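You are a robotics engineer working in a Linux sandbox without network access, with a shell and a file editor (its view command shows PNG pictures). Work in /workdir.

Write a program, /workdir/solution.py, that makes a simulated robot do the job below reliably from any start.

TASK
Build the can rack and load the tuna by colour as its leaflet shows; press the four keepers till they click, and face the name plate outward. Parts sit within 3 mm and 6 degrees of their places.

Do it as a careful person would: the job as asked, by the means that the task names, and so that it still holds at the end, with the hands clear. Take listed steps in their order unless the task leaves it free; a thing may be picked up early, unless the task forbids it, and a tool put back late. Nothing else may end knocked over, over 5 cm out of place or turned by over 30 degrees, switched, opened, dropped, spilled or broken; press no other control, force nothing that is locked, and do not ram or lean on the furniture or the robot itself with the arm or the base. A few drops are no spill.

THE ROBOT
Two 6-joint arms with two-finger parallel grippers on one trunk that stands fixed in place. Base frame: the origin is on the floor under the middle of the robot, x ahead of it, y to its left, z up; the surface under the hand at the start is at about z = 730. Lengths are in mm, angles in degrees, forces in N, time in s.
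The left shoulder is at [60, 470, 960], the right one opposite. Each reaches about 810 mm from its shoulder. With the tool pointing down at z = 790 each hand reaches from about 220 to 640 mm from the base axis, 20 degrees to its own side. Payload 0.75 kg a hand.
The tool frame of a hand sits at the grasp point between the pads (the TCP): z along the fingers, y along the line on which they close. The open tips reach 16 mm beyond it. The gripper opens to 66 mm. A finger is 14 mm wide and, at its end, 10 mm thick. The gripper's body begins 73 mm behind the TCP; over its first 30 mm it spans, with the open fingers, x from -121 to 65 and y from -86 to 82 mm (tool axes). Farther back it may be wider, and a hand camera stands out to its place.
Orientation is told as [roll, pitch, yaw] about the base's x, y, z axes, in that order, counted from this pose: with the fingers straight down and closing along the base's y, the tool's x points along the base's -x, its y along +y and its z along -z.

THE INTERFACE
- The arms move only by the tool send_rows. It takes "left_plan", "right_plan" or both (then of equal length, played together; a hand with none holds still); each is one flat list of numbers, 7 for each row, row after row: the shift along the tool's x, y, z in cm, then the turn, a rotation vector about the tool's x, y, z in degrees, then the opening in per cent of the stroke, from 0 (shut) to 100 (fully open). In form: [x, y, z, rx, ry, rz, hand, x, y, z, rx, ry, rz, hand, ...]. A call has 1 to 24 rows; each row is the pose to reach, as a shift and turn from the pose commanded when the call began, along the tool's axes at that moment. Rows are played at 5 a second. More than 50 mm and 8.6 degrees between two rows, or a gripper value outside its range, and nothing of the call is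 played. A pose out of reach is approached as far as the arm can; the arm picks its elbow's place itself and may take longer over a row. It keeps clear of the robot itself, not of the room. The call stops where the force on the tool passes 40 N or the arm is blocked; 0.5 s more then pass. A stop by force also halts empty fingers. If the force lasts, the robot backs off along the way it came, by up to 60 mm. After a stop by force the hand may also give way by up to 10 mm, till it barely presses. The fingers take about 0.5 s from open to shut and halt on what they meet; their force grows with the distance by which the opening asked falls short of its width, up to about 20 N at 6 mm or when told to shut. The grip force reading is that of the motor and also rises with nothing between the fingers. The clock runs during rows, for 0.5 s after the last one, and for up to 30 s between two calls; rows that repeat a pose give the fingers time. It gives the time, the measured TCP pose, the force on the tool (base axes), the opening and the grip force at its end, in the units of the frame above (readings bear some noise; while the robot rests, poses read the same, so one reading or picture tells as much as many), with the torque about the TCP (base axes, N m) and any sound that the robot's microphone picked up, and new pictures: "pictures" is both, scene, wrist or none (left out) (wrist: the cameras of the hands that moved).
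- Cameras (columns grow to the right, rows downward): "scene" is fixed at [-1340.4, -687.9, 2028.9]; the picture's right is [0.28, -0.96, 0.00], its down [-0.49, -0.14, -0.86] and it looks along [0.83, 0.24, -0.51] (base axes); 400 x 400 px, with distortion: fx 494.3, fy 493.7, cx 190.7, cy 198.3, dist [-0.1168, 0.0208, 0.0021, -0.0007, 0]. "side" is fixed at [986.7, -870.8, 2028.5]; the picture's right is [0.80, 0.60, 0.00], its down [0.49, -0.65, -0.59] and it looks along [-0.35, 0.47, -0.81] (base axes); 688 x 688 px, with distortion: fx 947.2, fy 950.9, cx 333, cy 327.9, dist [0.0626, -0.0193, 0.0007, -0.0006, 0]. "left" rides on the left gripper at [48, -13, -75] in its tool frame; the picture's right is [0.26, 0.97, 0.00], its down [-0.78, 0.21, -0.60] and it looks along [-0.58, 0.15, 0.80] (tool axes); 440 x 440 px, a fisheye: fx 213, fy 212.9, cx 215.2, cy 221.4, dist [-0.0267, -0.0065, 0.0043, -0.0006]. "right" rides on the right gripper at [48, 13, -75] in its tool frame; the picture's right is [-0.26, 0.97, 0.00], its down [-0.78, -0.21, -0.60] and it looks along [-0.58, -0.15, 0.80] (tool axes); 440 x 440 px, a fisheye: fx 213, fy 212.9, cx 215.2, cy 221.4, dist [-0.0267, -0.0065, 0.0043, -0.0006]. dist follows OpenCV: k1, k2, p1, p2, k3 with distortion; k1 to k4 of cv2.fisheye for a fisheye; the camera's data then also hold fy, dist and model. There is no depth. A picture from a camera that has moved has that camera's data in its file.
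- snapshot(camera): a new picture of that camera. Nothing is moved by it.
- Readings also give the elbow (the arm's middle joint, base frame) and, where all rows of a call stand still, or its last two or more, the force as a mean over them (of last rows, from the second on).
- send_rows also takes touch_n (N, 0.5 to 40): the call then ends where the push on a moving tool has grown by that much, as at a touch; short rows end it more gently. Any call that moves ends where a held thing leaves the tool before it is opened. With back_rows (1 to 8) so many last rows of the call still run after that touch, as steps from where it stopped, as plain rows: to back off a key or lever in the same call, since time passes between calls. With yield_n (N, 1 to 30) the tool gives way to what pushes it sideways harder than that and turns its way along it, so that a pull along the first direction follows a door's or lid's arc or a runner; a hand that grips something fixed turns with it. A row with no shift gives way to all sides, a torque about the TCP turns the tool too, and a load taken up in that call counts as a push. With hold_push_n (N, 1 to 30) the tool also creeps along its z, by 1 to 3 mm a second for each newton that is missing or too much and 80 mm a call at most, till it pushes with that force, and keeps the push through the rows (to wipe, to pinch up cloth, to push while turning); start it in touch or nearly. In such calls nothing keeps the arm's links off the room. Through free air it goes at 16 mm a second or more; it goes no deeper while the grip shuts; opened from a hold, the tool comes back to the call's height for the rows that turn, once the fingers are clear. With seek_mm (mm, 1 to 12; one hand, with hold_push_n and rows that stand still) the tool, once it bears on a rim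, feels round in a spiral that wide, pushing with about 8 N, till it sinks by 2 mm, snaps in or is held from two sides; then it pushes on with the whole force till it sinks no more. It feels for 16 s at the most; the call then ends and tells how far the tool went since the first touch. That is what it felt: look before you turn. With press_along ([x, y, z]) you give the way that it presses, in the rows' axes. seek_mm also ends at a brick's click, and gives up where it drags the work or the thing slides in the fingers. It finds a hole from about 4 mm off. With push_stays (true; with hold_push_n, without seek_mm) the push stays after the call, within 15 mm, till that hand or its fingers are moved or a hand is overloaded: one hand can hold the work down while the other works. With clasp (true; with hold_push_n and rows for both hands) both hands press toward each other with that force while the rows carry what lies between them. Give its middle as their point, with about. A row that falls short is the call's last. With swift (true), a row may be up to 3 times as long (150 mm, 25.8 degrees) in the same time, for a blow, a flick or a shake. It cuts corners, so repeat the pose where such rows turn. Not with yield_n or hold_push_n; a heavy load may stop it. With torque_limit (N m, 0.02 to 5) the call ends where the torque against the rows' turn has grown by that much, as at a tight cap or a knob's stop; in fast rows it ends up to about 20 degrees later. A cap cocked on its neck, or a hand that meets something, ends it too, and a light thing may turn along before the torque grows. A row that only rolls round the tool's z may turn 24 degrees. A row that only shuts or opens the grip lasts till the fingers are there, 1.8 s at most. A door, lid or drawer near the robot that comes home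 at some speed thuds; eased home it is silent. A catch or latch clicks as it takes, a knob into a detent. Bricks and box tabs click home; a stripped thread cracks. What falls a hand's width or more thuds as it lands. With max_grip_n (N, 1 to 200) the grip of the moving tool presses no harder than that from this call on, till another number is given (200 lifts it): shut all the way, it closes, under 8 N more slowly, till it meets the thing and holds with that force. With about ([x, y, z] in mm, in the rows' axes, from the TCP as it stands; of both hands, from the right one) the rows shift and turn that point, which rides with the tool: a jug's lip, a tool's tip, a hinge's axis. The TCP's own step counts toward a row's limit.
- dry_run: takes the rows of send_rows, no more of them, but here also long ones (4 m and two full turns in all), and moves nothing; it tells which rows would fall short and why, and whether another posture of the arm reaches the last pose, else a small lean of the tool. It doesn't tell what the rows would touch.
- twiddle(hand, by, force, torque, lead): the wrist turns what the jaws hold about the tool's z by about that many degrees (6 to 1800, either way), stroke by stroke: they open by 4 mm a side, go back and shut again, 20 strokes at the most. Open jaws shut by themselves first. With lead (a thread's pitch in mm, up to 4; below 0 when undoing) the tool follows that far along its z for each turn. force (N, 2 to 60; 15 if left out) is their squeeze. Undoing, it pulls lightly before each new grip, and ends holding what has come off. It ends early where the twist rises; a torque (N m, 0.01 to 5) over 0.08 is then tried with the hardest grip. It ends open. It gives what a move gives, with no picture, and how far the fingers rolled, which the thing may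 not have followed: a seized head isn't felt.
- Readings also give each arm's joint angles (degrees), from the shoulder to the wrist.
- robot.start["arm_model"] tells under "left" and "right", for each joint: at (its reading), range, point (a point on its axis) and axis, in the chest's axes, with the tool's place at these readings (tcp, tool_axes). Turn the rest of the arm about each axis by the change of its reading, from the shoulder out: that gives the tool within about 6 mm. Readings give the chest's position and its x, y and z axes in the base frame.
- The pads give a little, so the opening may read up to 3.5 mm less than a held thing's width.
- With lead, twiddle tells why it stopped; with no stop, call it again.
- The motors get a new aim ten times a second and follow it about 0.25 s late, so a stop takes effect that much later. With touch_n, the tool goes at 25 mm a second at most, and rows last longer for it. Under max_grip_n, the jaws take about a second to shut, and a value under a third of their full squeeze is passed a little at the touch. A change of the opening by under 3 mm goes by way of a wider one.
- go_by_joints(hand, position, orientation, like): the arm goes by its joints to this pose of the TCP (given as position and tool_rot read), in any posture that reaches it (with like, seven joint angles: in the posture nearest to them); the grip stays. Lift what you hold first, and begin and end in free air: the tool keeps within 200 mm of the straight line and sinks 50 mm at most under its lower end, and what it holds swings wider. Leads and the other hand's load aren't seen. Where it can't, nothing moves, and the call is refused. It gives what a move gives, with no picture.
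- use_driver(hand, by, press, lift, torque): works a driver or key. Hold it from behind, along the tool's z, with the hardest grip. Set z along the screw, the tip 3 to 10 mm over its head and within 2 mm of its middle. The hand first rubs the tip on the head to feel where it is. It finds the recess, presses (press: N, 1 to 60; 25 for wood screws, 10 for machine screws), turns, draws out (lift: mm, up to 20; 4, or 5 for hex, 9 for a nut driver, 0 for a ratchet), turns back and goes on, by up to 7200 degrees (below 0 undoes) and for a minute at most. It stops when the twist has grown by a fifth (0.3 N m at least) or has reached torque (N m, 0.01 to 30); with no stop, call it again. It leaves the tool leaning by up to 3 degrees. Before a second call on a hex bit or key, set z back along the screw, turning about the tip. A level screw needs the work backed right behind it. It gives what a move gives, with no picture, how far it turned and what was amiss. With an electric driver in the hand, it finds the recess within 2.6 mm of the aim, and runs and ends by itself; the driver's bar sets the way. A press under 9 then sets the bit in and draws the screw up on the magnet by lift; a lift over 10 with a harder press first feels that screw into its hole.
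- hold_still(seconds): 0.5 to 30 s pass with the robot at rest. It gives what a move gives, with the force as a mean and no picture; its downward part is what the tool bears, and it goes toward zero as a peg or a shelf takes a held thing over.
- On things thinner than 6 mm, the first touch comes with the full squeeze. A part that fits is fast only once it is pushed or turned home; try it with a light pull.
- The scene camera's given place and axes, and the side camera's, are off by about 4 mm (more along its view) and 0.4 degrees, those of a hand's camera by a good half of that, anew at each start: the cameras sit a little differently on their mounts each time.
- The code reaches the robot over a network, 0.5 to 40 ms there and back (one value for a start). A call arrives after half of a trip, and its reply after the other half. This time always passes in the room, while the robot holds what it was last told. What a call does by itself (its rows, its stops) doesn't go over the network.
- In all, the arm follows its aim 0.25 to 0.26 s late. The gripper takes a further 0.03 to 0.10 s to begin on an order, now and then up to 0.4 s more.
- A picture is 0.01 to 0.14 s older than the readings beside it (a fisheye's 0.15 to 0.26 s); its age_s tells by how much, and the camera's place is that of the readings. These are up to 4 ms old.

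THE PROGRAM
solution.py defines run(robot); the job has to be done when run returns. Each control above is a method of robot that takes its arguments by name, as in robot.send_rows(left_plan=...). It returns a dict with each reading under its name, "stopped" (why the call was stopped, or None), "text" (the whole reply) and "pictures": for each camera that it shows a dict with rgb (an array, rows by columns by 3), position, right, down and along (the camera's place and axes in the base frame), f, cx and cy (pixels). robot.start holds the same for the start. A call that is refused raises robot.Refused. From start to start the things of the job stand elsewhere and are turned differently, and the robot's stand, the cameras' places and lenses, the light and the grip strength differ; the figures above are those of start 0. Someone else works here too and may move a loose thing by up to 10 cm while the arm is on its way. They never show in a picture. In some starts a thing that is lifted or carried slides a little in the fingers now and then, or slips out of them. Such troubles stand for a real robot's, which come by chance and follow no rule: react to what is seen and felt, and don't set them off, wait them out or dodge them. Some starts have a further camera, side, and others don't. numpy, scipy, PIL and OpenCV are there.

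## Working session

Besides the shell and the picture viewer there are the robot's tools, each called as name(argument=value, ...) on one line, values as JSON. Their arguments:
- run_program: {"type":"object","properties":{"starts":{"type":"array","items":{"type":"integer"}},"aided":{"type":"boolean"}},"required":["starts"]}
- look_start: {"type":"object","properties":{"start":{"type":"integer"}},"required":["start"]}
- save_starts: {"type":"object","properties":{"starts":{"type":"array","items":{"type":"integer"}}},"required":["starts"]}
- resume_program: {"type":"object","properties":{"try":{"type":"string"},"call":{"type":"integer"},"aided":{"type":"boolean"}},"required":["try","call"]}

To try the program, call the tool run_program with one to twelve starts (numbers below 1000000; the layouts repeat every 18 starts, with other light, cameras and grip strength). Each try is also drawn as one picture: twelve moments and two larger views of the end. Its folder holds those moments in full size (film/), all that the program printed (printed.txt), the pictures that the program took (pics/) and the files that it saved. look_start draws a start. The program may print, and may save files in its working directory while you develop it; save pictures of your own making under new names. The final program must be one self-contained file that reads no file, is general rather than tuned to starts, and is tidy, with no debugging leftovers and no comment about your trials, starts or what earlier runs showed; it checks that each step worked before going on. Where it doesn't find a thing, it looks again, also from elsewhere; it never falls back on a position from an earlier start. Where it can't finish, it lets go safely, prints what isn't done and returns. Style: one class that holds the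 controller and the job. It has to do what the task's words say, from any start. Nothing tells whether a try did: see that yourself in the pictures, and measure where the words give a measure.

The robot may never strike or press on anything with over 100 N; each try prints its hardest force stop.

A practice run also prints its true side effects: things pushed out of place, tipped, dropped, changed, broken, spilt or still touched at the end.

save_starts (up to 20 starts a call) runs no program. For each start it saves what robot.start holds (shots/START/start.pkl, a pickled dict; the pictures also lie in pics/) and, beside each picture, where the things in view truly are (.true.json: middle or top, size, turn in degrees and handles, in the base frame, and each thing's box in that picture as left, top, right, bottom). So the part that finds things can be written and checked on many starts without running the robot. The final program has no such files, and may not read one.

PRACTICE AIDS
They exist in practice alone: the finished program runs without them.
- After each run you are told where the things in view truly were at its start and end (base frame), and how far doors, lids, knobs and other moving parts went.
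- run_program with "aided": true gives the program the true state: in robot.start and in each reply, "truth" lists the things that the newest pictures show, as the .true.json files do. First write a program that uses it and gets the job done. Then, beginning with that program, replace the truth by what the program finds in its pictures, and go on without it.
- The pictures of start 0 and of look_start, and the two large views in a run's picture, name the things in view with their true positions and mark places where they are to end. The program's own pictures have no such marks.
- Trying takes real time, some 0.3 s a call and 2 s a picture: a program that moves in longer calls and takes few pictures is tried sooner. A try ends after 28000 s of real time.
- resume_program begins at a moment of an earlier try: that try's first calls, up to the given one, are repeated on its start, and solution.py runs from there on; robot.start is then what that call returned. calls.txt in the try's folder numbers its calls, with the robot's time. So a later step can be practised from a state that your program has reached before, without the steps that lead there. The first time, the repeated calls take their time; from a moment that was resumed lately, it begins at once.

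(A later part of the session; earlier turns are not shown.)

```bash
cd /workdir; export OMP_NUM_THREADS=1; S=1.5 K=2 W=3 python dev/vo.py 017_start166 31:plinth 32:plinth 33:plinth 34:plinth 38:plinth 76:plinth 2>&1 | tail -8; cat src/j1_belief.py
```

```text
31 plinth4 share 0.72 seen 303 merit 0.70 [-2.7 -0.5 -1.   0.1 -0.1 -0.3] sig [1.1 1.1 1.2 0.3 0.3 0.3]
32 plinth4 share 0.79 seen 313 merit 0.78 [ 0.1 -0.5 -0.3  0.1 -0.  -0.1] sig [0.6 0.7 1.1 0.3 0.3 0.2]
33 plinth4 share 0.93 seen 192 merit 0.93 [ 0. -0. -0.  0.  0. -0.] sig [0.7 0.8 1.1 0.3 0.3 0.2]
34 plinth4 share 0.65 seen 297 merit 0.63 [-2.1 -0.4 -0.4  0.   0.  -0.1] sig [0.8 0.8 1.1 0.3 0.3 0.2]
38 plinth4 share 0.67 seen 298 merit 0.64 [-2.6 -0.  -0.2 -0.1 -0.  -0.1] sig [0.8 0.8 1.2 0.3 0.3 0.2]
76 plinth4 share 0.74 seen 260 merit 0.72 [-1.2 -0.7 -0.9  0.2  0.1 -0.1] sig [0.7 0.9 1.3 0.3 0.3 0.2]


# ---------------------------------------------------------------- the job

JOINT_ERROR = (0.7, 0.7, 0.9, 2.0, 1.5, 1.3)  # one sigma of what the joints' readings hide
WOBBLE = np.repeat([0.7, 0.18], 3)  # of what is left at the tool, which changes with the posture
FIT_ERROR = np.repeat([0.2, 0.15], 3)
PASS = 3.5  # the least that it costs to pass a part from hand to hand
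SLACKS = ((0.4, 0.6), (3, 6), (7, 20))
TOUR = [((-110, 0), 35, 0), ((-60, -280), 10, 0), ((-120, -430), 15, 0), ((100, -420), 15, 0), ((100, -210), 15, 0),
        ((100, 270), 15, 0), ((-80, 280), 10, 0)]  # spots of the mat, with the tilt and heading of the look
ROUND = [((x, y), tilt, heading) for tilt, heading in ((25, -40), (10, 0), (30, 40)) for y in (0, -240, -460, 240, 440) for x in (-100, 100)]


class Job:
    """Keeps one Kalman filter of the arms' hidden errors and the parts' poses, drives the arms, builds the rack.

    Arms and parts are bodies: each has a pose `local` to its `parent` and a `slot` in the covariance.
    """

    def __init__(self, robot):
        self.robot = robot
        self.random = np.random.default_rng(0)
        self.cov = np.zeros((0, 0))
        self.kinds = {kind.name: kind for kind in (plinth_kind(), side_kind(), rod_kind(), can_kind(), keeper_kind(), plate_kind())}
        self.parts = []
        self.fixtures = [Record(shape=furniture(), parent=None, local=np.eye(4))]
        self.plinth = self.mat = None
        self.unexplored = np.zeros((0, 4))  # balls beside the mat, in its frame, where no picture has shown free space
        self.places = leaflet()
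        self.clicks = 0
        self.arms = [self.take_arm(name) for name in ('left', 'right')]

    # ------------------------------------------------------------ what is believed

    def allot(self, sigma):
        n = len(self.cov)
        self.cov = np.pad(self.cov, (0, 6))
        self.cov[n:, n:] = np.diag(np.square(sigma))
        return slice(n, n + 6)

    def take_arm(self, name):
        start = self.robot.start
        arm = new_arm(start, name)
        vars(arm).update(slot=self.allot(WOBBLE), joint_slot=self.allot(JOINT_ERROR), local=np.eye(4), offsets=np.zeros(6),
                         q=angles(arm, tool_pose(start, name)), way=np.zeros(6), trim=np.zeros(6), aim=None, in_step=False, readings=start[name + '_joint angles'],
                         side=1 if name == 'left' else -1, grip=OPEN, width=start[name + '_width'], load=None,
                         mount=stated_mount(start, name), balance=np.ones(3, np.float32))
        self.calibrate(arm, start['pictures'][name])
        return arm

    def calibrate(self, arm, picture):
        """Correct the camera's place on the hand by where it sees the open fingers."""
        at = inv(arm.mount)
        root = spread(np.eye(4), (2.5, 2.5, 3.5), 0.2, at[:3, 3])
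        fit = fit_shape(new_view(picture), finger_outline(arm.width, arm.side), at, root @ root.T)
        arm.calibrated = fit.share > 0.75
        if arm.calibrated:
            arm.mount = inv(fit.at)

    def hand_at(self, arm, q):
        """Where the tool truly is when the joints read q."""
        return chain(arm, q + arm.offsets)[0] @ arm.local

    def joints(self, arm, tool):
        return angles(arm, tool @ inv(arm.local)) - arm.offsets

    def where(self, body):
        if body is None:
            return np.eye(4)
        return self.hand_at(body, body.q) if body in self.arms else self.where(body.parent) @ body.local

    def sway(self, body, point):
        """The step of the body at this point for each unit of the filter's state."""
        if body is None:
            return np.zeros((6, len(self.cov)))
        at = self.where(body)
        steps = self.sway(None if body in self.arms else body.parent, point)
        steps[:, body.slot] = spread(at, 1, 1, point)
        if body in self.arms:
            steps[:, body.joint_slot] = spread(pose(at[:3, 3]), 1, 1, point) @ jacobian(body, body.q + body.offsets)
        return steps

    def believe(self, part, parent, at, shift, angle, frame=None):
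        """Begin anew with a part: it is at `at`, give or take so much along and about the frame's axes."""
        local = inv(self.where(parent)) @ at
        part.parent, part.local = parent, pose(local[:3, 3], turn(turn_vector(local)))
        self.cov[part.slot] = self.cov[:, part.slot] = 0
        self.loosen(part, shift, angle, frame)

    def loosen(self, part, shift, angle, frame=None):
        root = spread(np.eye(4) if frame is None else inv(self.where(part)) @ frame, shift, angle, np.zeros(3))
        self.cov[part.slot, part.slot] += root @ root.T

    def add_part(self, kind, at, shift, angle):
        part = Record(slot=self.allot(np.zeros(6)), kind=kind, shape=kind.shape, colour=None, place=None, share=0.0, misses=0, failures=0, tried=[], inspected=False, lost=False, handled=False, home=None)
        self.believe(part, None, at, shift, angle, pose(at[:3, 3]))
        self.parts.append(part)
        return part

    def things(self, *skipped):
        """Shape and pose of all that is known to stand or lie about."""
        return [(body.shape, self.where(body)) for body in self.fixtures + self.parts if body not in skipped and body.parent not in self.arms]

    def picture(self, arm):
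        reply = self.robot.snapshot(camera=arm.name)
        self.listen(reply)
        view = new_view(reply['pictures'][arm.name])
        hide_fingers(view, arm.mount, arm.width)
        if self.mat:
            spots = apply(inv(self.camera(arm)) @ self.where(self.mat), self.mat.kind.spots)
            rows, cols = cells(view, project(view, spots))
            rgb = view.rgb[rows, cols][view.free[rows, cols] & ~hidden(spots, self.screens(arm, self.mat))] + 1
            if len(rgb) > 40:
                greener = rgb[np.argsort(rgb[:, 1] / rgb[:, 0])][int(0.5 * len(rgb)):int(0.85 * len(rgb))]
                arm.balance = MAT_RGB / np.median(greener, axis=0)
        view.arm, view.rgb = arm, view.rgb * arm.balance
        if self.mat:
            self.unexplored = self.unexplored[~bare(view, apply(inv(self.camera(arm)), self.clutter()[:-1, :3]))]
        return view

    def clutter(self):
        """Balls where other people's things may stand."""
        return np.vstack([moved(self.where(self.mat), self.unexplored), np.zeros(4)])

    def camera(self, arm):
        return self.where(arm) @ arm.mount

    def screens(self, arm, part):
        """What may hide the part from this arm's camera, in the camera's frame."""
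        other, back = self.other(arm), inv(self.camera(arm))
        things = self.things(part) + [(hand_shape(round(other.width)), self.where(other))]
        things += [(hand.load.shape, self.where(hand.load)) for hand in self.arms if hand.load not in (None, part)]
        return [(shape, back @ at) for shape, at in things]

    def other(self, arm):
        return self.arms[arm is self.arms[0]]

    def match(self, view, part):
        """Fit the part where it is expected."""
        camera, at = self.camera(view.arm), self.where(part)
        slope = np.kron(np.eye(2), camera[:3, :3].T) @ (self.sway(part, at[:3, 3]) - self.sway(view.arm, at[:3, 3]))
        expected, at = slope @ self.cov @ slope.T + np.diag(FIT_ERROR ** 2), inv(camera) @ at
        fit = fit_shape(view, part.shape, at, expected, self.screens(view.arm, part))
        vars(fit).update(step=gap(fit.at, at), slope=slope, expected=expected, state=self.cov)
        if part.kind.grasps and np.linalg.norm(fit.step[:3]) > 15 and self.taken(part.kind, camera @ fit.at, part):
            fit.merit = 0.0
        return fit

    def observe(self, view, part, slacks=((0, 0),)):
        """Find the part and learn from that. None: it is out of view; False: it isn't there.

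        While its fit is poor, each of the slacks (mm, degrees) is tried by which it may have slid, in the fingers or where it lies.
        """
        before, fits = self.cov, []
        for shift, angle in slacks:
            self.cov = before.copy()
            if part.parent in self.arms:
                grip = self.where(part.parent) @ pose(PAD)
                self.loosen(part, np.multiply(shift, (1, 0.2, 1)), np.multiply(angle, (0.2, 1, 0.2)), grip)
            else:
                self.loosen(part, np.multiply(shift, (1, 1, 0.5)), np.multiply(angle, (0.3, 0.3, 0.4)), pose(self.where(part)[:3, 3]))
            fits.append(self.match(view, part))
            fits[-1].merit -= 0.07 * (len(fits) - 1) + (fits[-1].seen < part.kind.least)
            if fits[0].seen < part.kind.least or fits[-1].merit > part.kind.sure + 0.1:
                break
        fit = max(fits, key=lambda fit: fit.merit)
        if fit.merit < part.kind.match:
            self.cov = fits[0].state
            return None if fits[0].seen < part.kind.least else False
        gain = fit.state @ fit.slope.T @ np.linalg.inv(fit.expected)
        step, cov = gain @ fit.step, fit.state - gain @ (fit.expected - fit.cov) @ gain.T
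        self.cov, part.share = (cov + cov.T) / 2, fit.share
        for body in self.arms + self.parts:
            body.local = body.local @ pose(step[body.slot][:3], turn(step[body.slot][3:]))
        for arm in self.arms:
            arm.offsets = arm.offsets + step[arm.joint_slot]
        return True
```

View /workdir/v/a.png

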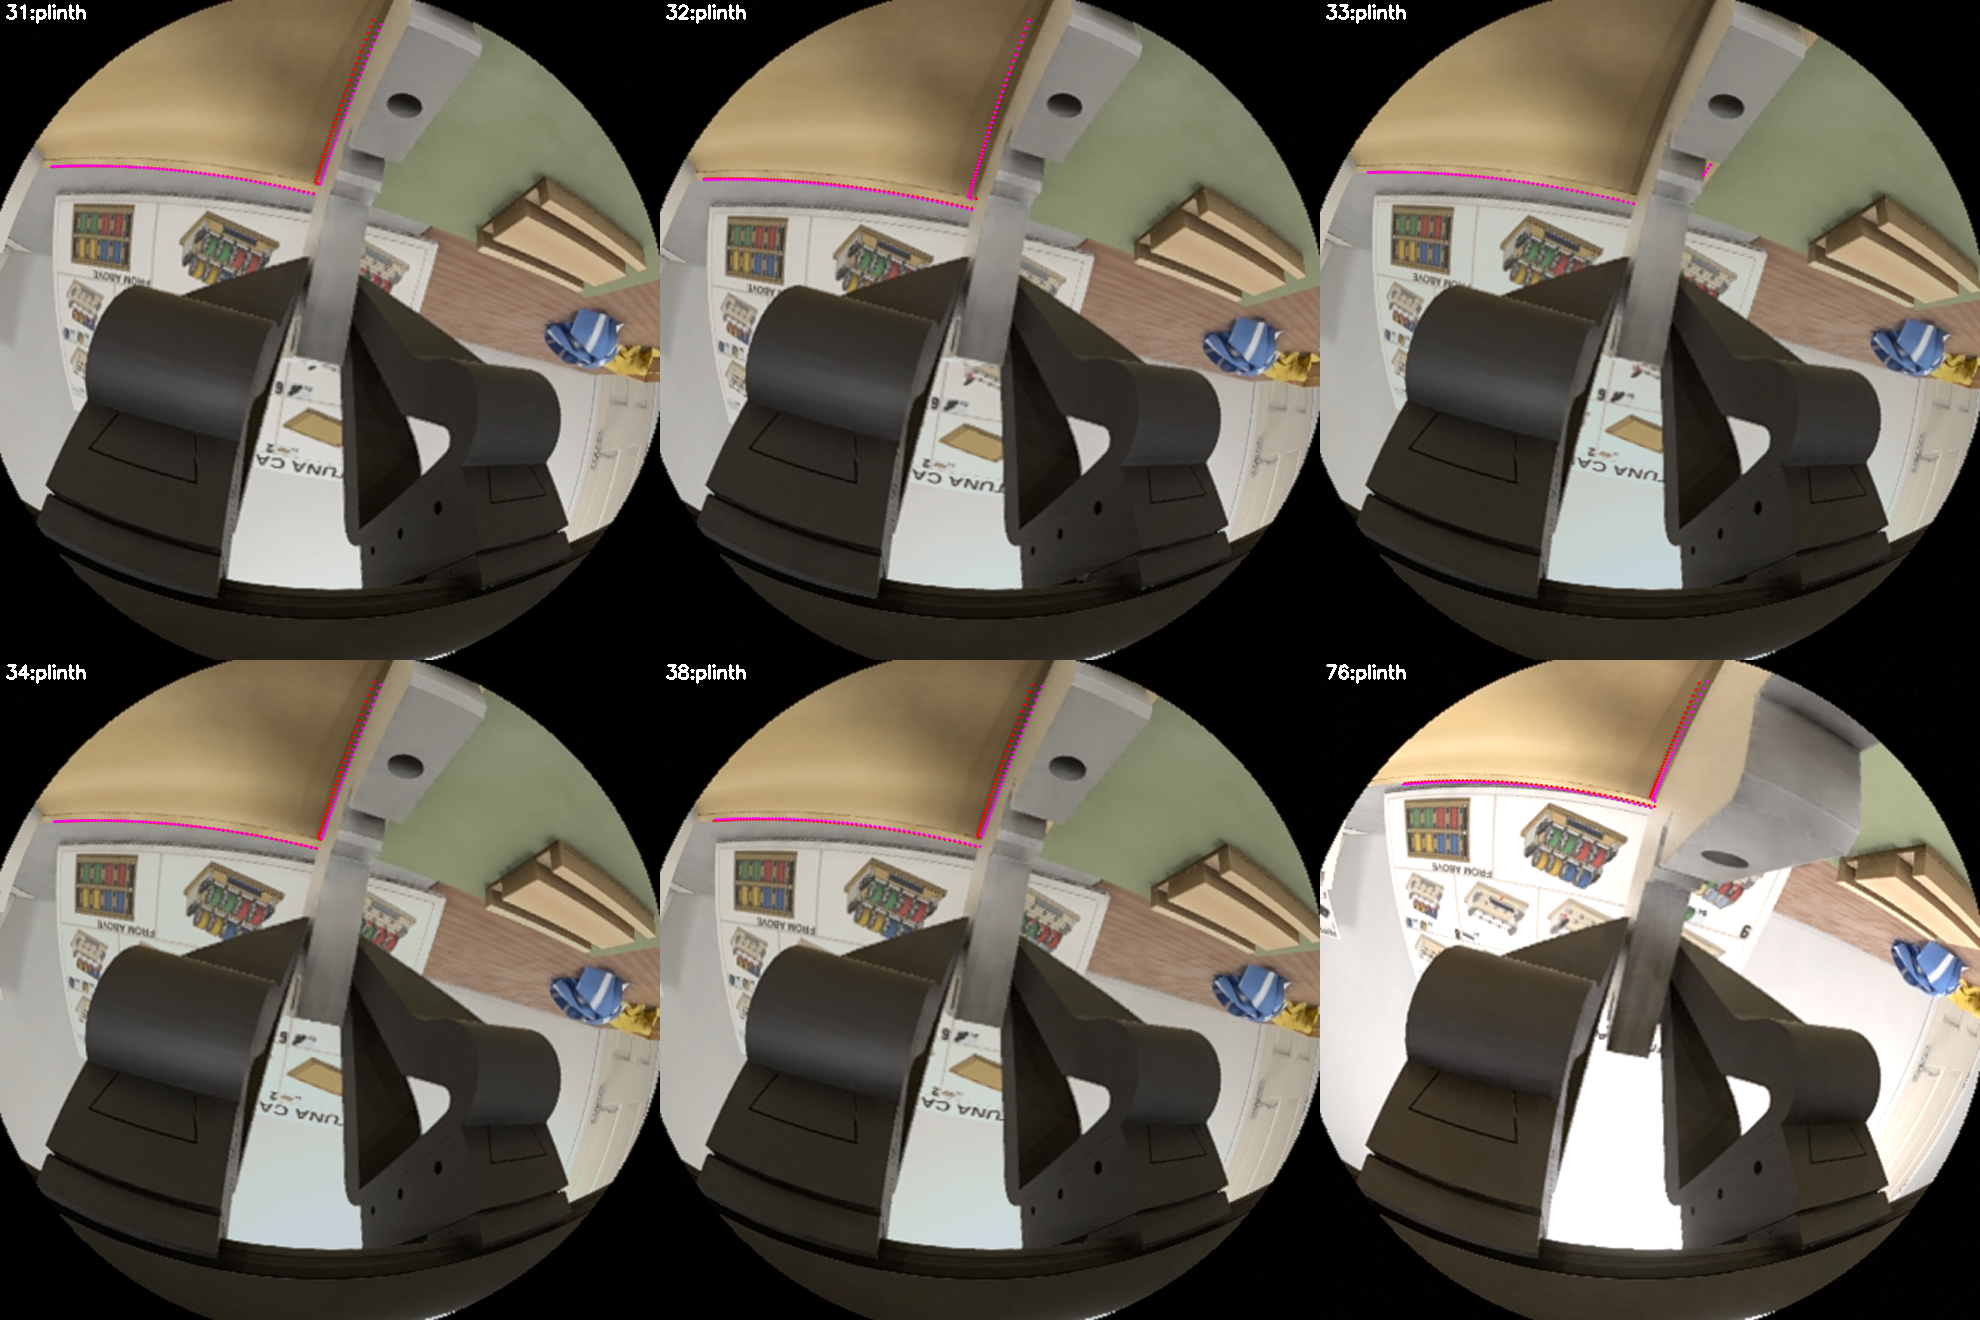

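```bash
cd /workdir; cat src/c_view.py | sed -n 1,235p; sed -n '/def add_outline/,/^def /p' src/b_shapes.py; sed -n '/def new_shape/,/def add_solid/p' src/b_shapes.py
```

```text
# ---------------------------------------------------------------- finding shapes in a picture

BINS = 12
HUES = {'red': (355, 0.38), 'yellow': (54, 0.38), 'green': (122, 0.2), 'blue': (218, 0.22)}  # with the least saturation
SHADED = {'dark': 0.4}  # what an edge counts for where a shadow beside the thing is darker still
MAT_RGB = np.float32([115, 120, 88])  # pictures are balanced to this


def new_view(picture):
    """One picture of a hand's fisheye camera. Poses that go with it are in the camera's frame."""
    rgb = picture['rgb'].astype(np.float32)
    focal, centre = np.array([picture['f'], picture['fy']]), np.array([picture['cx'], picture['cy']])
    rows, cols = np.indices(rgb.shape[:2])
    free = np.hypot(cols - centre[0], rows - centre[1]) < focal[0]
    free[[0, 1, 2, -3, -2, -1]] = free[:, [0, 1, 2, -3, -2, -1]] = False
    return Record(rgb=rgb, focal=focal, centre=centre, dist=picture['dist'], free=free, kept={})


def lens(view, angle):
    square, (k1, k2, k3, k4) = angle * angle, view.dist
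    return 1 + square * (k1 + square * (k2 + square * (k3 + square * k4)))


def project(view, points):
    r = np.hypot(points[..., 0], points[..., 1]) + 1e-9
    angle = np.minimum(np.arctan2(r, points[..., 2]), 1.6)
    return view.centre + view.focal * points[..., :2] * (angle * lens(view, angle) / r)[..., None]


def rays(view, pixels):
    xy = (np.asarray(pixels, float) - view.centre) / view.focal
    angle = r = np.linalg.norm(xy, axis=-1, keepdims=True) + 1e-9
    for _ in range(6):
        angle = r / lens(view, angle)
    return np.concatenate([np.sin(angle) * xy / r, np.cos(angle)], axis=-1)


def sample(image, pixels):
    p = pixels.astype(np.float32)
    return cv2.remap(image, p[..., 0], p[..., 1], cv2.INTER_LINEAR, borderMode=cv2.BORDER_REPLICATE)


def cells(view, pixels):
    """The rows and columns nearest to the pixels."""
    return tuple(np.clip((pixels[..., 1 - k] + 0.5).astype(int), 0, view.free.shape[k] - 1) for k in (0, 1))


def channel(view, look):
    """Per pixel: the channel's gradient (x, y), the gradient that counts as a clear edge, and its value."""
    if look not in view.kept:
        rgb = cv2.GaussianBlur(view.rgb, (0, 0), 0.6)
        top, low = rgb.max(axis=2), rgb.min(axis=2)
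        value = {'red': rgb[..., 0], 'white': rgb[..., 2], 'black': -top, 'dark': -top - 260 * (top - low) / (top + 40),
                 'colour': top - low, 'green': rgb @ np.float32([-1, 1.5, -0.5])}[look]
        gx, gy = (cv2.Scharr(value, cv2.CV_32F, *d) / 32 for d in ((1, 0), (0, 1)))
        clear = 1.0 + 0.03 * cv2.GaussianBlur(top if look in ('colour', 'green') else np.abs(value), (0, 0), 2)
        view.kept[look] = np.dstack([gx, gy, clear, value])
    return view.kept[look]


def painted(view, look, pixels):
    """Which of the pixels have a colour that a thing of this look may have."""
    rgb = view.rgb[cells(view, pixels)] / MAT_RGB[1]
    level, chroma = rgb.max(axis=-1), np.ptp(rgb, axis=-1)
    pale, grey = chroma < 0.25 * level + 0.017, chroma < 0.15 * level + 0.035
    return {'white': pale & (level > 0.93), 'dark': grey & (level < 1.08), 'black': level < 0.83}.get(look, ~pale)


def bare(view, points):
    """Which of the points show against the mat or the pale table, so that nothing stands there."""
    red, green, _ = cv2.split(cv2.GaussianBlur(view.rgb, (0, 0), 1.0))
    ground = view.free & (green > 0.85 * red) & (green > 0.45 * MAT_RGB[1])
    return cv2.erode(ground.astype(np.uint8), np.ones((5, 5)))[cells(view, project(view, points))] > 0


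def label_colour(view, kind, at, others):
    """The colour of the kind's label where it faces the camera, if that is one it may show to that side."""
    points, normals = apply(at, kind.label[:, 0]), kind.label[:, 1] @ at[:3, :3].T
    rows, cols = cells(view, project(view, points))
    shown = ((normals * unit(points)).sum(axis=1) < -0.2) & view.free[rows, cols] & ~hidden(points, others)
    if shown.sum() < 12:
        return None
    hue, tint, level = cv2.cvtColor(view.rgb[None, rows[shown], cols[shown]], cv2.COLOR_RGB2HSV)[0].T
    votes = {name: np.mean((np.abs(wrap(hue - middle)) < 20) & (tint > least)) for name, (middle, least) in HUES.items()}
    votes['white'] = np.mean((tint < 0.2) & (level > 0.9 * MAT_RGB[1])) - 0.5
    name = max(kind.colours, key=votes.get)
    return name if votes[name] > 0.3 and kind.colours[name] @ inv(at)[:3, 3] >= 0 else None


def edge_maps(view, look, blur):
    """For each gradient direction, how near (0 to 1) a clear edge of that direction is."""
    if (look, blur) not in view.kept:
        gx, gy, clear, _ = cv2.split(channel(view, look))
        size = np.hypot(gx, gy) + 1e-6
        strength = size ** 2 / (size ** 2 + (1.5 * clear) ** 2) * view.free
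        disc = cv2.getStructuringElement(cv2.MORPH_ELLIPSE, (2 * (blur // 2) + 1,) * 2)
        maps = []
        for angle in np.arange(BINS) * 2 * np.pi / BINS:
            along = (gx * math.cos(angle) + gy * math.sin(angle)) / size
            match = np.clip((along - 0.85) / 0.11, 0, 1) * strength
            maps.append(cv2.GaussianBlur(cv2.dilate(match, disc), (0, 0), 0.6 * blur))
        view.kept[look, blur] = np.array(maps)
    return view.kept[look, blur]


def visible(view, shape, at, others):
    """Point, span and bright side (zero if unknown) of the shape's edges that are in view."""
    eye = inv(at)[:3, 3]
    point, span, face, other, bright = edges_from(shape, eye).transpose(1, 0, 2)
    to_eye = unit(eye - point)
    a, b = (face * to_eye).sum(axis=1), (other * to_eye).sum(axis=1)
    outline = (a * b < 0) & ~bright.any(axis=1)
    bright = np.where(outline[:, None], -(face + other), bright)
    keep = np.where((face == other).all(axis=1), a > 0.25, np.maximum(a, b) > 0.03)
    keep &= bright.any(axis=1) | (np.minimum(a, b) > 0.15)
    points = apply(at, point)
    keep &= view.free[cells(view, project(view, points))]
    keep[keep] = ~hidden(points[keep], [(shape, at), *others])
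    outline &= keep
    beyond, look = apply(at, point[outline] - bright[outline]), shape.look.replace('black', 'dark')
    alike = [thing for thing in others if thing[0].look.replace('black', 'dark') == look]
    plain = ~hidden(2 * beyond, [(shape, at), *alike])
    if look == 'white':
        plain &= hidden(900 * unit(beyond), [thing for thing in others if thing[0].look in ('green', 'red', 'dark')])
    bright[outline] *= plain[:, None]
    return np.stack([point, span, bright], 1)[keep]


def linearise(view, rows, at):
    """Pixels, normals (to the bright side), weights and pixel shifts per step of the pose."""
    point, span, bright = (rows @ at[:3, :3].T).transpose(1, 0, 2)
    pixel = project(view, point + at[:3, 3])
    slope = np.stack([project(view, point + at[:3, 3] + 0.01 * d) - pixel for d in (X, Y, Z)], 2) * 100
    along = np.einsum('nij,nj->ni', slope, span)
    normal = unit(along[:, ::-1] * (1, -1))
    normal[np.einsum('ni,nij,nj->n', normal, slope, bright) < 0] *= -1
    weight = np.minimum(np.linalg.norm(along, axis=1) / 4, 1.5)
    return pixel, normal, weight, np.concatenate([slope, np.radians(np.cross(point[:, None], slope))], 2)


def offsets(view, look, pixel, normal, signed, reach):
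    """How far along each normal the best edge lies, and how clear it is (0 to 1)."""
    steps = np.arange(-reach - 0.5, reach + 0.6, 0.5)
    line = pixel[:, None] + steps[:, None] * normal[:, None]
    side = normal[:, None, ::-1] * (1, -1)
    field = sum(sample(channel(view, look), line + k * side) for k in (-1, 0, 1)) / 3
    rise = (field[..., :2] * normal[:, None]).sum(axis=2)
    straight = np.abs(rise) > 0.8 * np.linalg.norm(field[..., :2], axis=2)
    rise = np.maximum(rise, -rise * np.where(signed[:, None], SHADED.get(look, 0), 1))
    power = rise / field[..., 2] * straight * view.free[cells(view, line)]
    peak = (rise[:, 1:-1] >= rise[:, :-2]) & (rise[:, 1:-1] > rise[:, 2:])
    merit = peak * np.sqrt(power[:, 1:-1]) * np.exp(-(steps[1:-1] / reach) ** 2)
    k, n = merit.argmax(axis=1) + 1, np.arange(len(pixel))
    before, top, after = rise[n, k - 1], rise[n, k], rise[n, k + 1]
    fine = np.clip(0.5 * (before - after) / np.minimum(before - 2 * top + after, -1e-6), -0.5, 0.5)
    return steps[k] + 0.5 * fine, np.clip(power[n, k] - 0.3, 0, 1) * (merit.max(axis=1) > 0)


def likely_poses(view, look, rows, at, root):
    """The best poses within the one-sigma steps `root` around `at`, by coarse-to-fine sampling of edge maps."""
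    random = np.random.default_rng(0)
    pixel, normal, weight, jac = linearise(view, rows, at)
    pick = random.choice(len(rows), 128, p=weight / weight.sum())
    pixel, normal, jac, signed = pixel[pick], normal[pick], jac[pick] @ root, rows[pick, 2].any(axis=1)
    power, basis = np.linalg.eigh(np.einsum('nij,nik->jk', jac, jac) / len(pick))
    size, jac = np.sqrt(np.maximum(power, 1e-9)), jac @ basis
    if size[-1] < 0.8:
        return [at]
    bins = np.round(np.arctan2(normal[:, 1], normal[:, 0]) * BINS / (2 * np.pi)).astype(int) % BINS
    best, width = np.zeros((1, 6)), np.full(6, 1.3)
    for blur in [b for b in (8, 4) if size[-1] > 1.2 * b] + [2, 2]:
        count = 3000 if len(best) == 1 else 1200
        tried = best[np.arange(count) % len(best)] + random.normal(size=(count, 6)) * width
        tried[:len(best)] = best
        r, c = cells(view, pixel + (tried @ jac.reshape(-1, 6).T).reshape(count, -1, 2))
        maps = edge_maps(view, look, blur)
        hit = maps[bins, r, c]
        hit[:, ~signed] = 0.5 * np.maximum(hit[:, ~signed], maps[bins[~signed] - BINS // 2, r[:, ~signed], c[:, ~signed]])
        ranked = tried[np.argsort(0.006 * (tried ** 2).sum(axis=1) - hit.mean(axis=1))[:400]]
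        best = ranked[distinct(ranked * size, blur, 8)]
        width = np.minimum(0.6, 0.5 * blur / size)
    return [at] + [nudged(at, root @ basis @ step) for step in best[:3]]


def distinct(ranked, apart, count):
    """The indices of the first rows that lie so far apart from each other."""
    left, chosen = np.ones(len(ranked), bool), []
    while left.any() and len(chosen) < count:
        chosen.append(left.argmax())
        left &= np.linalg.norm(ranked - ranked[chosen[-1]], axis=1) > apart
    return chosen


def refine(view, shape, at, prior, stiff, others):
    """The nearest fit: its pose, the `share` of the `seen` edge length (pixels) that matches, its covariance."""
    for number, reach in enumerate((4.0, 3.0, 2.0, 2.0)):
        if number % 2 == 0:
            rows = visible(view, shape, at, others)
            if len(rows) < 8:
                return Record(at=at, share=0.0, seen=0.0, merit=0.0)
        signed = rows[:, 2].any(axis=1)
        pixel, normal, weight, jac = linearise(view, rows, at)
        miss, clear = offsets(view, shape.look, pixel, normal, signed, reach)
        jac = np.einsum('ni,nij->nj', normal, jac)
        weight = weight * np.where(signed, 1, 0.3)
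        step, pull = np.zeros(6), stiff @ gap(prior, at)
        for scale in (reach, 0.5 * reach, 0.3 * reach, 0.3 * reach):
            w = weight * clear / (1 + ((miss - jac @ step) / scale) ** 2) ** 2
            info = jac.T @ (w[:, None] * jac) + stiff
            step = np.linalg.solve(info, jac.T @ (w * miss) + pull)
        at = nudged(at, step)
    matched, off = weight * clear * np.exp(-(miss - jac @ step) ** 4), gap(prior, at)
    share, longest = matched.sum() / weight.sum(), np.ptp(shape.corners, axis=0).argmax()
    along = (rows[:, 0, longest] - shape.middle[longest]) / np.ptp(shape.corners[:, longest])
    fifths = np.clip(5 * along + 2.5, 0, 4).astype(int)
    found, shown = (np.bincount(fifths, amounts, 5) for amounts in (matched, weight))
    inside = painted(view, shape.look, pixel + (3 if shape.look == 'dark' else 1.5) * normal)
    return Record(at=at, share=share, seen=4 * weight.sum(), cov=np.linalg.inv(info), merit=share - 0.003 * off @ stiff @ off,
                  weakest=((found + 0.2) / (shown + 0.2)).min(), whole=found.min() > 0.6,
                  paint=(weight * signed) @ inside / (weight @ signed + 1e-6))


def fit_shape(view, shape, at, cov, others=()):
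    """Fit the shape, which is expected at `at` with this covariance, behind the `others`."""
    rows = visible(view, shape, at, others)
    starts = likely_poses(view, shape.look, rows, at, np.linalg.cholesky(cov)) if len(rows) >= 8 else [at]
    return max((refine(view, shape, start, at, np.linalg.inv(cov), others) for start in starts),
               key=lambda fit: fit.merit)


def in_view(view, shape, at, others):
    """The share of the shape's corners that nothing hides."""
    corners = apply(at, shape.corners)
def add_outline(shape, x0, x1, y0, y1, sign, pitch=3.0):
    """The rim of a bright level face at z = 0 (sign 1), or of a dark recess in it (sign -1)."""
    for a, b, out in (((x0, y0), (x0, y1), -X), ((x1, y0), (x1, y1), X),
                      ((x0, y0), (x1, y0), -Y), ((x0, y1), (x1, y1), Y)):
        add_line(shape, (*a, 0), (*b, 0), Z, sign * out, -sign * out, pitch)


def add_circle(shape, centre, axis, radius, count, kind):
def new_shape(look):
    """Convex solids, which hide and collide, and the edges that a camera can find on them.

    `look` names the picture channel in which the thing is brighter than its surroundings.
    An edge is a row of point, span, the normals of its two faces and the way to its bright side, if known.
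    """
    return Record(look=look, planes=np.zeros((0, 10, 4)), corners=np.zeros((0, 3)),
                  edges=np.zeros((0, 5, 3)), tubes=[], middle=None, radius=0.0)


def add_solid(shape, corners):
```

```bash
cd /workdir; sed -n '/fill #10plate/,$p' runs/017_start165/log.txt | cut -c1-250 | head -64; echo; sed -n '/fill #10plate/,$p' runs/017_start183/log.txt | cut -c1-250 | head -50
```

```text
471 p186 1239s fill #10plate
471 p186 1239s  look_over (-110, 0) 35 0 [plate] lying
473 p187 1244s   discover view plate -> [plate34] blue(331 15 746)0.68 [8s cpu]
473 p187 1244s  plan [plate34] #10plate -> None 
473 p187 1244s  inspect plate34
477 p188 1270s   forget plate34 -> None 
479 p189 1280s   forget plate34 -> None 
479 p189 1280s   forget plate34 -> None 
479 p189 1280s  look_over (-60, -280) 10 0 [plate] lying
481 p190 1291s  look_over (-120, -430) 15 0 [plate] lying
483 p191 1298s  look_over (100, -420) 15 0 [plate] lying
485 p192 1309s  look_over (100, -210) 15 0 [plate] lying
487 p193 1320s  look_over (100, 270) 15 0 [plate] lying
489 p194 1327s  look_over (-80, 280) 10 0 [plate] lying
491 p195 1334s  look_over (-110, 0) 35 0 [plate] tumbled
494 p196 1345s  look_over (-60, -280) 10 0 [plate] tumbled
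496 p197 1356s   discover view plate -> [plate35] white(298 -234 868)0.83
496 p197 1356s  plan [plate35] #10plate -> None  [13s cpu]
496 p197 1356s  inspect plate35
499 p198 1384s   forget plate35 -> None 
501 p199 1393s   forget plate35 -> None 
501 p199 1393s   forget plate35 -> None 
501 p199 1393s  look_over (-120, -430) 15 0 [plate] tumbled
503 p200 1402s  look_over (100, -420) 15 0 [plate] tumbled
505 p201 1412s  look_over (100, -210) 15 0 [plate] tumbled
507 p202 1424s  look_over (100, 270) 15 0 [plate] tumbled
509 p203 1434s  look_over (-80, 280) 10 0 [plate] tumbled
511 p204 1445s  look_over (-100, 0) 25 -40 [plate] lying
513 p205 1455s  look_over (100, 0) 25 -40 [plate] lying
515 p206 1461s  look_over (-100, -240) 25 -40 [plate] lying
517 p207 1466s  look_over (100, -240) 25 -40 [plate] lying
519 p208 1470s  look_over (-100, -460) 25 -40 [plate] lying
521 p209 1476s  look_over (100, -460) 25 -40 [plate] lying
523 p210 1484s  look_over (-100, 240) 25 -40 [plate] lying
525 p211 1491s  look_over (100, 240) 25 -40 [plate] lying
527 p212 1502s  look_over (-100, 440) 25 -40 [plate] lying
529 p213 1510s  look_over (100, 440) 25 -40 [plate] lying
531 p214 1518s  look_over (-100, 0) 10 0 [plate] lying
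533 p215 1525s  look_over (100, 0) 10 0 [plate] lying
535 p216 1535s  look_over (-100, -240) 10 0 [plate] lying
537 p217 1541s  look_over (100, -240) 10 0 [plate] lying
539 p218 1548s  look_over (-100, -460) 10 0 [plate] lying
541 p219 1555s  look_over (100, -460) 10 0 [plate] lying
543 p220 1561s  look_over (-100, 240) 10 0 [plate] lying
545 p221 1568s  look_over (100, 240) 10 0 [plate] lying
547 p222 1577s  look_over (-100, 440) 10 0 [plate] lying
549 p223 1586s  look_over (100, 440) 10 0 [plate] lying
551 p224 1594s  look_over (-100, 0) 30 40 [plate] lying
553 p225 1602s  look_over (100, 0) 30 40 [plate] lying
555 p226 1615s  look_over (-100, -240) 30 40 [plate] lying
557 p227 1623s  look_over (100, -240) 30 40 [plate] lying
559 p228 1635s  look_over (-100, -460) 30 40 [plate] lying
561 p229 1642s  look_over (100, -460) 30 40 [plate] lying
563 p230 1652s  look_over (-100, 240) 30 40 [plate] lying
565 p231 1662s  look_over (100, 240) 30 40 [plate] lying
567 p232 1672s  look_over (-100, 440) 30 40 [plate] lying
569 p233 1682s  look_over (100, 440) 30 40 [plate] lying
571 p234 1693s  look_over (-100, 0) 25 -40 [plate] tumbled
573 p235 1702s  look_over (100, 0) 25 -40 [plate] tumbled
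575 p236 1709s  look_over (-100, -240) 25 -40 [plate] tumbled
577 p237 1719s   discover view plate -> [plate36] white(266 -182 910)0.90
577 p237 1719s  plan [plate36] #10plate -> None 
577 p237 1719s  inspect plate36
579 p238 1730s   forget plate36 -> None 

534 p220 1507s fill #10plate
534 p220 1507s  look_over (-110, 0) 35 0 [plate] lying
536 p221 1512s   discover view plate -> [plate33] blue(357 -31 746)0.71
536 p221 1512s  plan [plate33] #10plate -> None 
536 p221 1512s  inspect plate33
538 p222 1527s   forget plate33 -> None 
540 p223 1537s   forget plate33 -> None 
540 p223 1537s   forget plate33 -> None 
540 p223 1537s  look_over (-60, -280) 10 0 [plate] lying
542 p224 1545s  look_over (-120, -430) 15 0 [plate] lying
544 p225 1553s  look_over (100, -420) 15 0 [plate] lying
546 p226 1564s  look_over (100, -210) 15 0 [plate] lying
548 p227 1573s  look_over (100, 270) 15 0 [plate] lying
550 p228 1581s  look_over (-80, 280) 10 0 [plate] lying
552 p229 1587s  look_over (-110, 0) 35 0 [plate] tumbled
554 p230 1595s  look_over (-60, -280) 10 0 [plate] tumbled
556 p231 1605s  look_over (-120, -430) 15 0 [plate] tumbled
558 p232 1613s  look_over (100, -420) 15 0 [plate] tumbled
560 p233 1623s  look_over (100, -210) 15 0 [plate] tumbled
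562 p234 1635s  look_over (100, 270) 15 0 [plate] tumbled
564 p235 1648s  look_over (-80, 280) 10 0 [plate] tumbled
566 p236 1658s  look_over (-100, 0) 25 -40 [plate] lying
568 p237 1668s   discover view plate -> [plate34] blue(355 -31 746)0.71
568 p237 1668s  plan [plate34] #10plate -> None 
568 p237 1668s  inspect plate34
571 p238 1683s   forget plate34 -> None 
573 p239 1690s   forget plate34 -> None 
573 p239 1690s   forget plate34 -> None 
573 p239 1690s  look_over (100, 0) 25 -40 [plate] lying
575 p240 1698s  look_over (-100, -240) 25 -40 [plate] lying
577 p241 1704s   discover view plate -> [plate35] white(268 -104 743)0.91
577 p241 1704s  plan [plate35] #10plate -> None  [17s cpu]
577 p241 1704s  inspect plate35
579 p242 1727s   forget plate35 -> None 
581 p243 1736s   forget plate35 -> None 
581 p243 1736s   forget plate35 -> None 
581 p243 1736s  look_over (100, -240) 25 -40 [plate] lying
583 p244 1742s  look_over (-100, -460) 25 -40 [plate] lying
585 p245 1748s  look_over (100, -460) 25 -40 [plate] lying
587 p246 1753s  look_over (-100, 240) 25 -40 [plate] lying
589 p247 1759s  look_over (100, 240) 25 -40 [plate] lying
591 p248 1766s  look_over (-100, 440) 25 -40 [plate] lying
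593 p249 1772s  look_over (100, 440) 25 -40 [plate] lying
595 p250 1779s  look_over (-100, 0) 10 0 [plate] lying
597 p251 1787s   discover view plate -> [plate36] blue(355 -30 746)0.81
597 p251 1787s  plan [plate36] #10plate -> None 
597 p251 1787s  inspect plate36
599 p252 1799s   forget plate36 -> None 
601 p253 1807s   forget plate36 -> None 
601 p253 1807s   forget plate36 -> None 
```

```bash
cd /workdir; export OMP_NUM_THREADS=1; grep -n "plate\|!! .*force\|!! .*blocked\|!! [a-z_]* [a-zA-MO-Z]" runs/017_start165/log.txt | head -14 | cut -c1-200; echo; grep -n "plate\|!! [a-z_]* [a-zA-MO-Z]" runs/017_start183/log.txt | head -12 | cut -c1-200;  S=1.4 K=1 W=3 python dev/vo.py 017_start165 1 2 187:plate 188 189 14 2>&1 | tail -8
```

```text
2:  3 p1      6s look_over (-110, 0) 35 0 [rod, side, plate, can] standing
3:  7 p2     18s look_over (-60, -280) 10 0 [rod, side, plate, can] standing
7:  9 p3     36s look_over (-120, -430) 15 0 [rod, side, plate, can] standing
8: 11 p4     62s look_over (100, -420) 15 0 [rod, side, plate, can] standing
11: 13 p5     75s look_over (100, -210) 15 0 [rod, side, plate, can] standing
14: 15 p6     89s look_over (100, 270) 15 0 [rod, side, plate, keeper] standing
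17: 17 p7    103s look_over (-80, 280) 10 0 [rod, plate, keeper] standing
19: 19 p8    116s look_over (-100, 0) 25 -40 [rod, plate, keeper] standing
20: 21 p9    132s look_over (100, 0) 25 -40 [rod, plate, keeper] standing
21: 23 p10   146s look_over (-100, -240) 25 -40 [rod, plate, keeper] standing
22: 25 p11   155s look_over (100, -240) 25 -40 [rod, plate, keeper] standing
23: 27 p12   165s look_over (-100, -460) 25 -40 [rod, plate, keeper] standing
24: 29 p13   177s look_over (100, -460) 25 -40 [rod, plate, keeper] standing
25: 31 p14   184s look_over (-100, 240) 25 -40 [rod, plate, keeper] standing

2:  3 p1      7s look_over (-110, 0) 35 0 [rod, side, plate, can] standing
3:  7 p2     17s look_over (-60, -280) 10 0 [rod, side, plate, can] standing
8:  9 p3     36s look_over (-120, -430) 15 0 [rod, side, plate, can] standing
10: 11 p4     64s look_over (100, -420) 15 0 [rod, side, plate, can] standing
11: 13 p5     81s look_over (100, -210) 15 0 [rod, side, plate, can] standing
14: 15 p6     90s look_over (100, 270) 15 0 [rod, side, plate, keeper] standing
18: 17 p7    104s look_over (-80, 280) 10 0 [rod, plate, keeper] standing
20: 19 p8    119s look_over (-100, 0) 25 -40 [rod, plate, keeper] standing
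22: 21 p9    135s look_over (100, 0) 25 -40 [rod, plate, keeper] standing
23: 23 p10   148s look_over (-100, -240) 25 -40 [rod, plate, keeper] standing
24: 25 p11   158s look_over (100, -240) 25 -40 [rod, plate, keeper] standing
25: 27 p12   168s look_over (-100, -460) 25 -40 [rod, plate, keeper] standing
14 can17 share 0.00 seen 0 merit 0.00 [0. 0. 0. 0. 0. 0.] sig [0.8 1.1 1.1 1.3 1.  1.2]
14 keeper18 share 0.68 seen 64 merit 0.68 [ 0.   0.   1.1 -0.4  0.5 -0.2] sig [1.1 1.2 4.9 3.6 2.8 3.2]
14 keeper19 share 0.69 seen 113 merit 0.66 [-0.9 -0.4 12.2 -1.5  1.9 -0. ] sig [0.9 0.9 4.2 2.8 2.6 2.6]
14 rod20 share 0.00 seen 0 merit 0.00 [0. 0. 0. 0. 0. 0.] sig [1.6 1.8 1.9 1.1 0.9 1.1]
14 side21 share 0.00 seen 0 merit 0.00 [0. 0. 0. 0. 0. 0.] sig [1.5 1.7 1.8 0.5 0.4 0.3]
14 side22 share 0.00 seen 0 merit 0.00 [0. 0. 0. 0. 0. 0.] sig [1.6 1.8 1.9 0.6 0.7 0.4]
14 rod23 share 0.00 seen 0 merit 0.00 [0. 0. 0. 0. 0. 0.] sig [1.8 2.1 1.8 1.2 0.9 1.1]
14 rod24 share 0.00 seen 0 merit 0.00 [0. 0. 0. 0. 0. 0.] sig [1.8 2.1 1.9 1.2 0.9 1.1]
```

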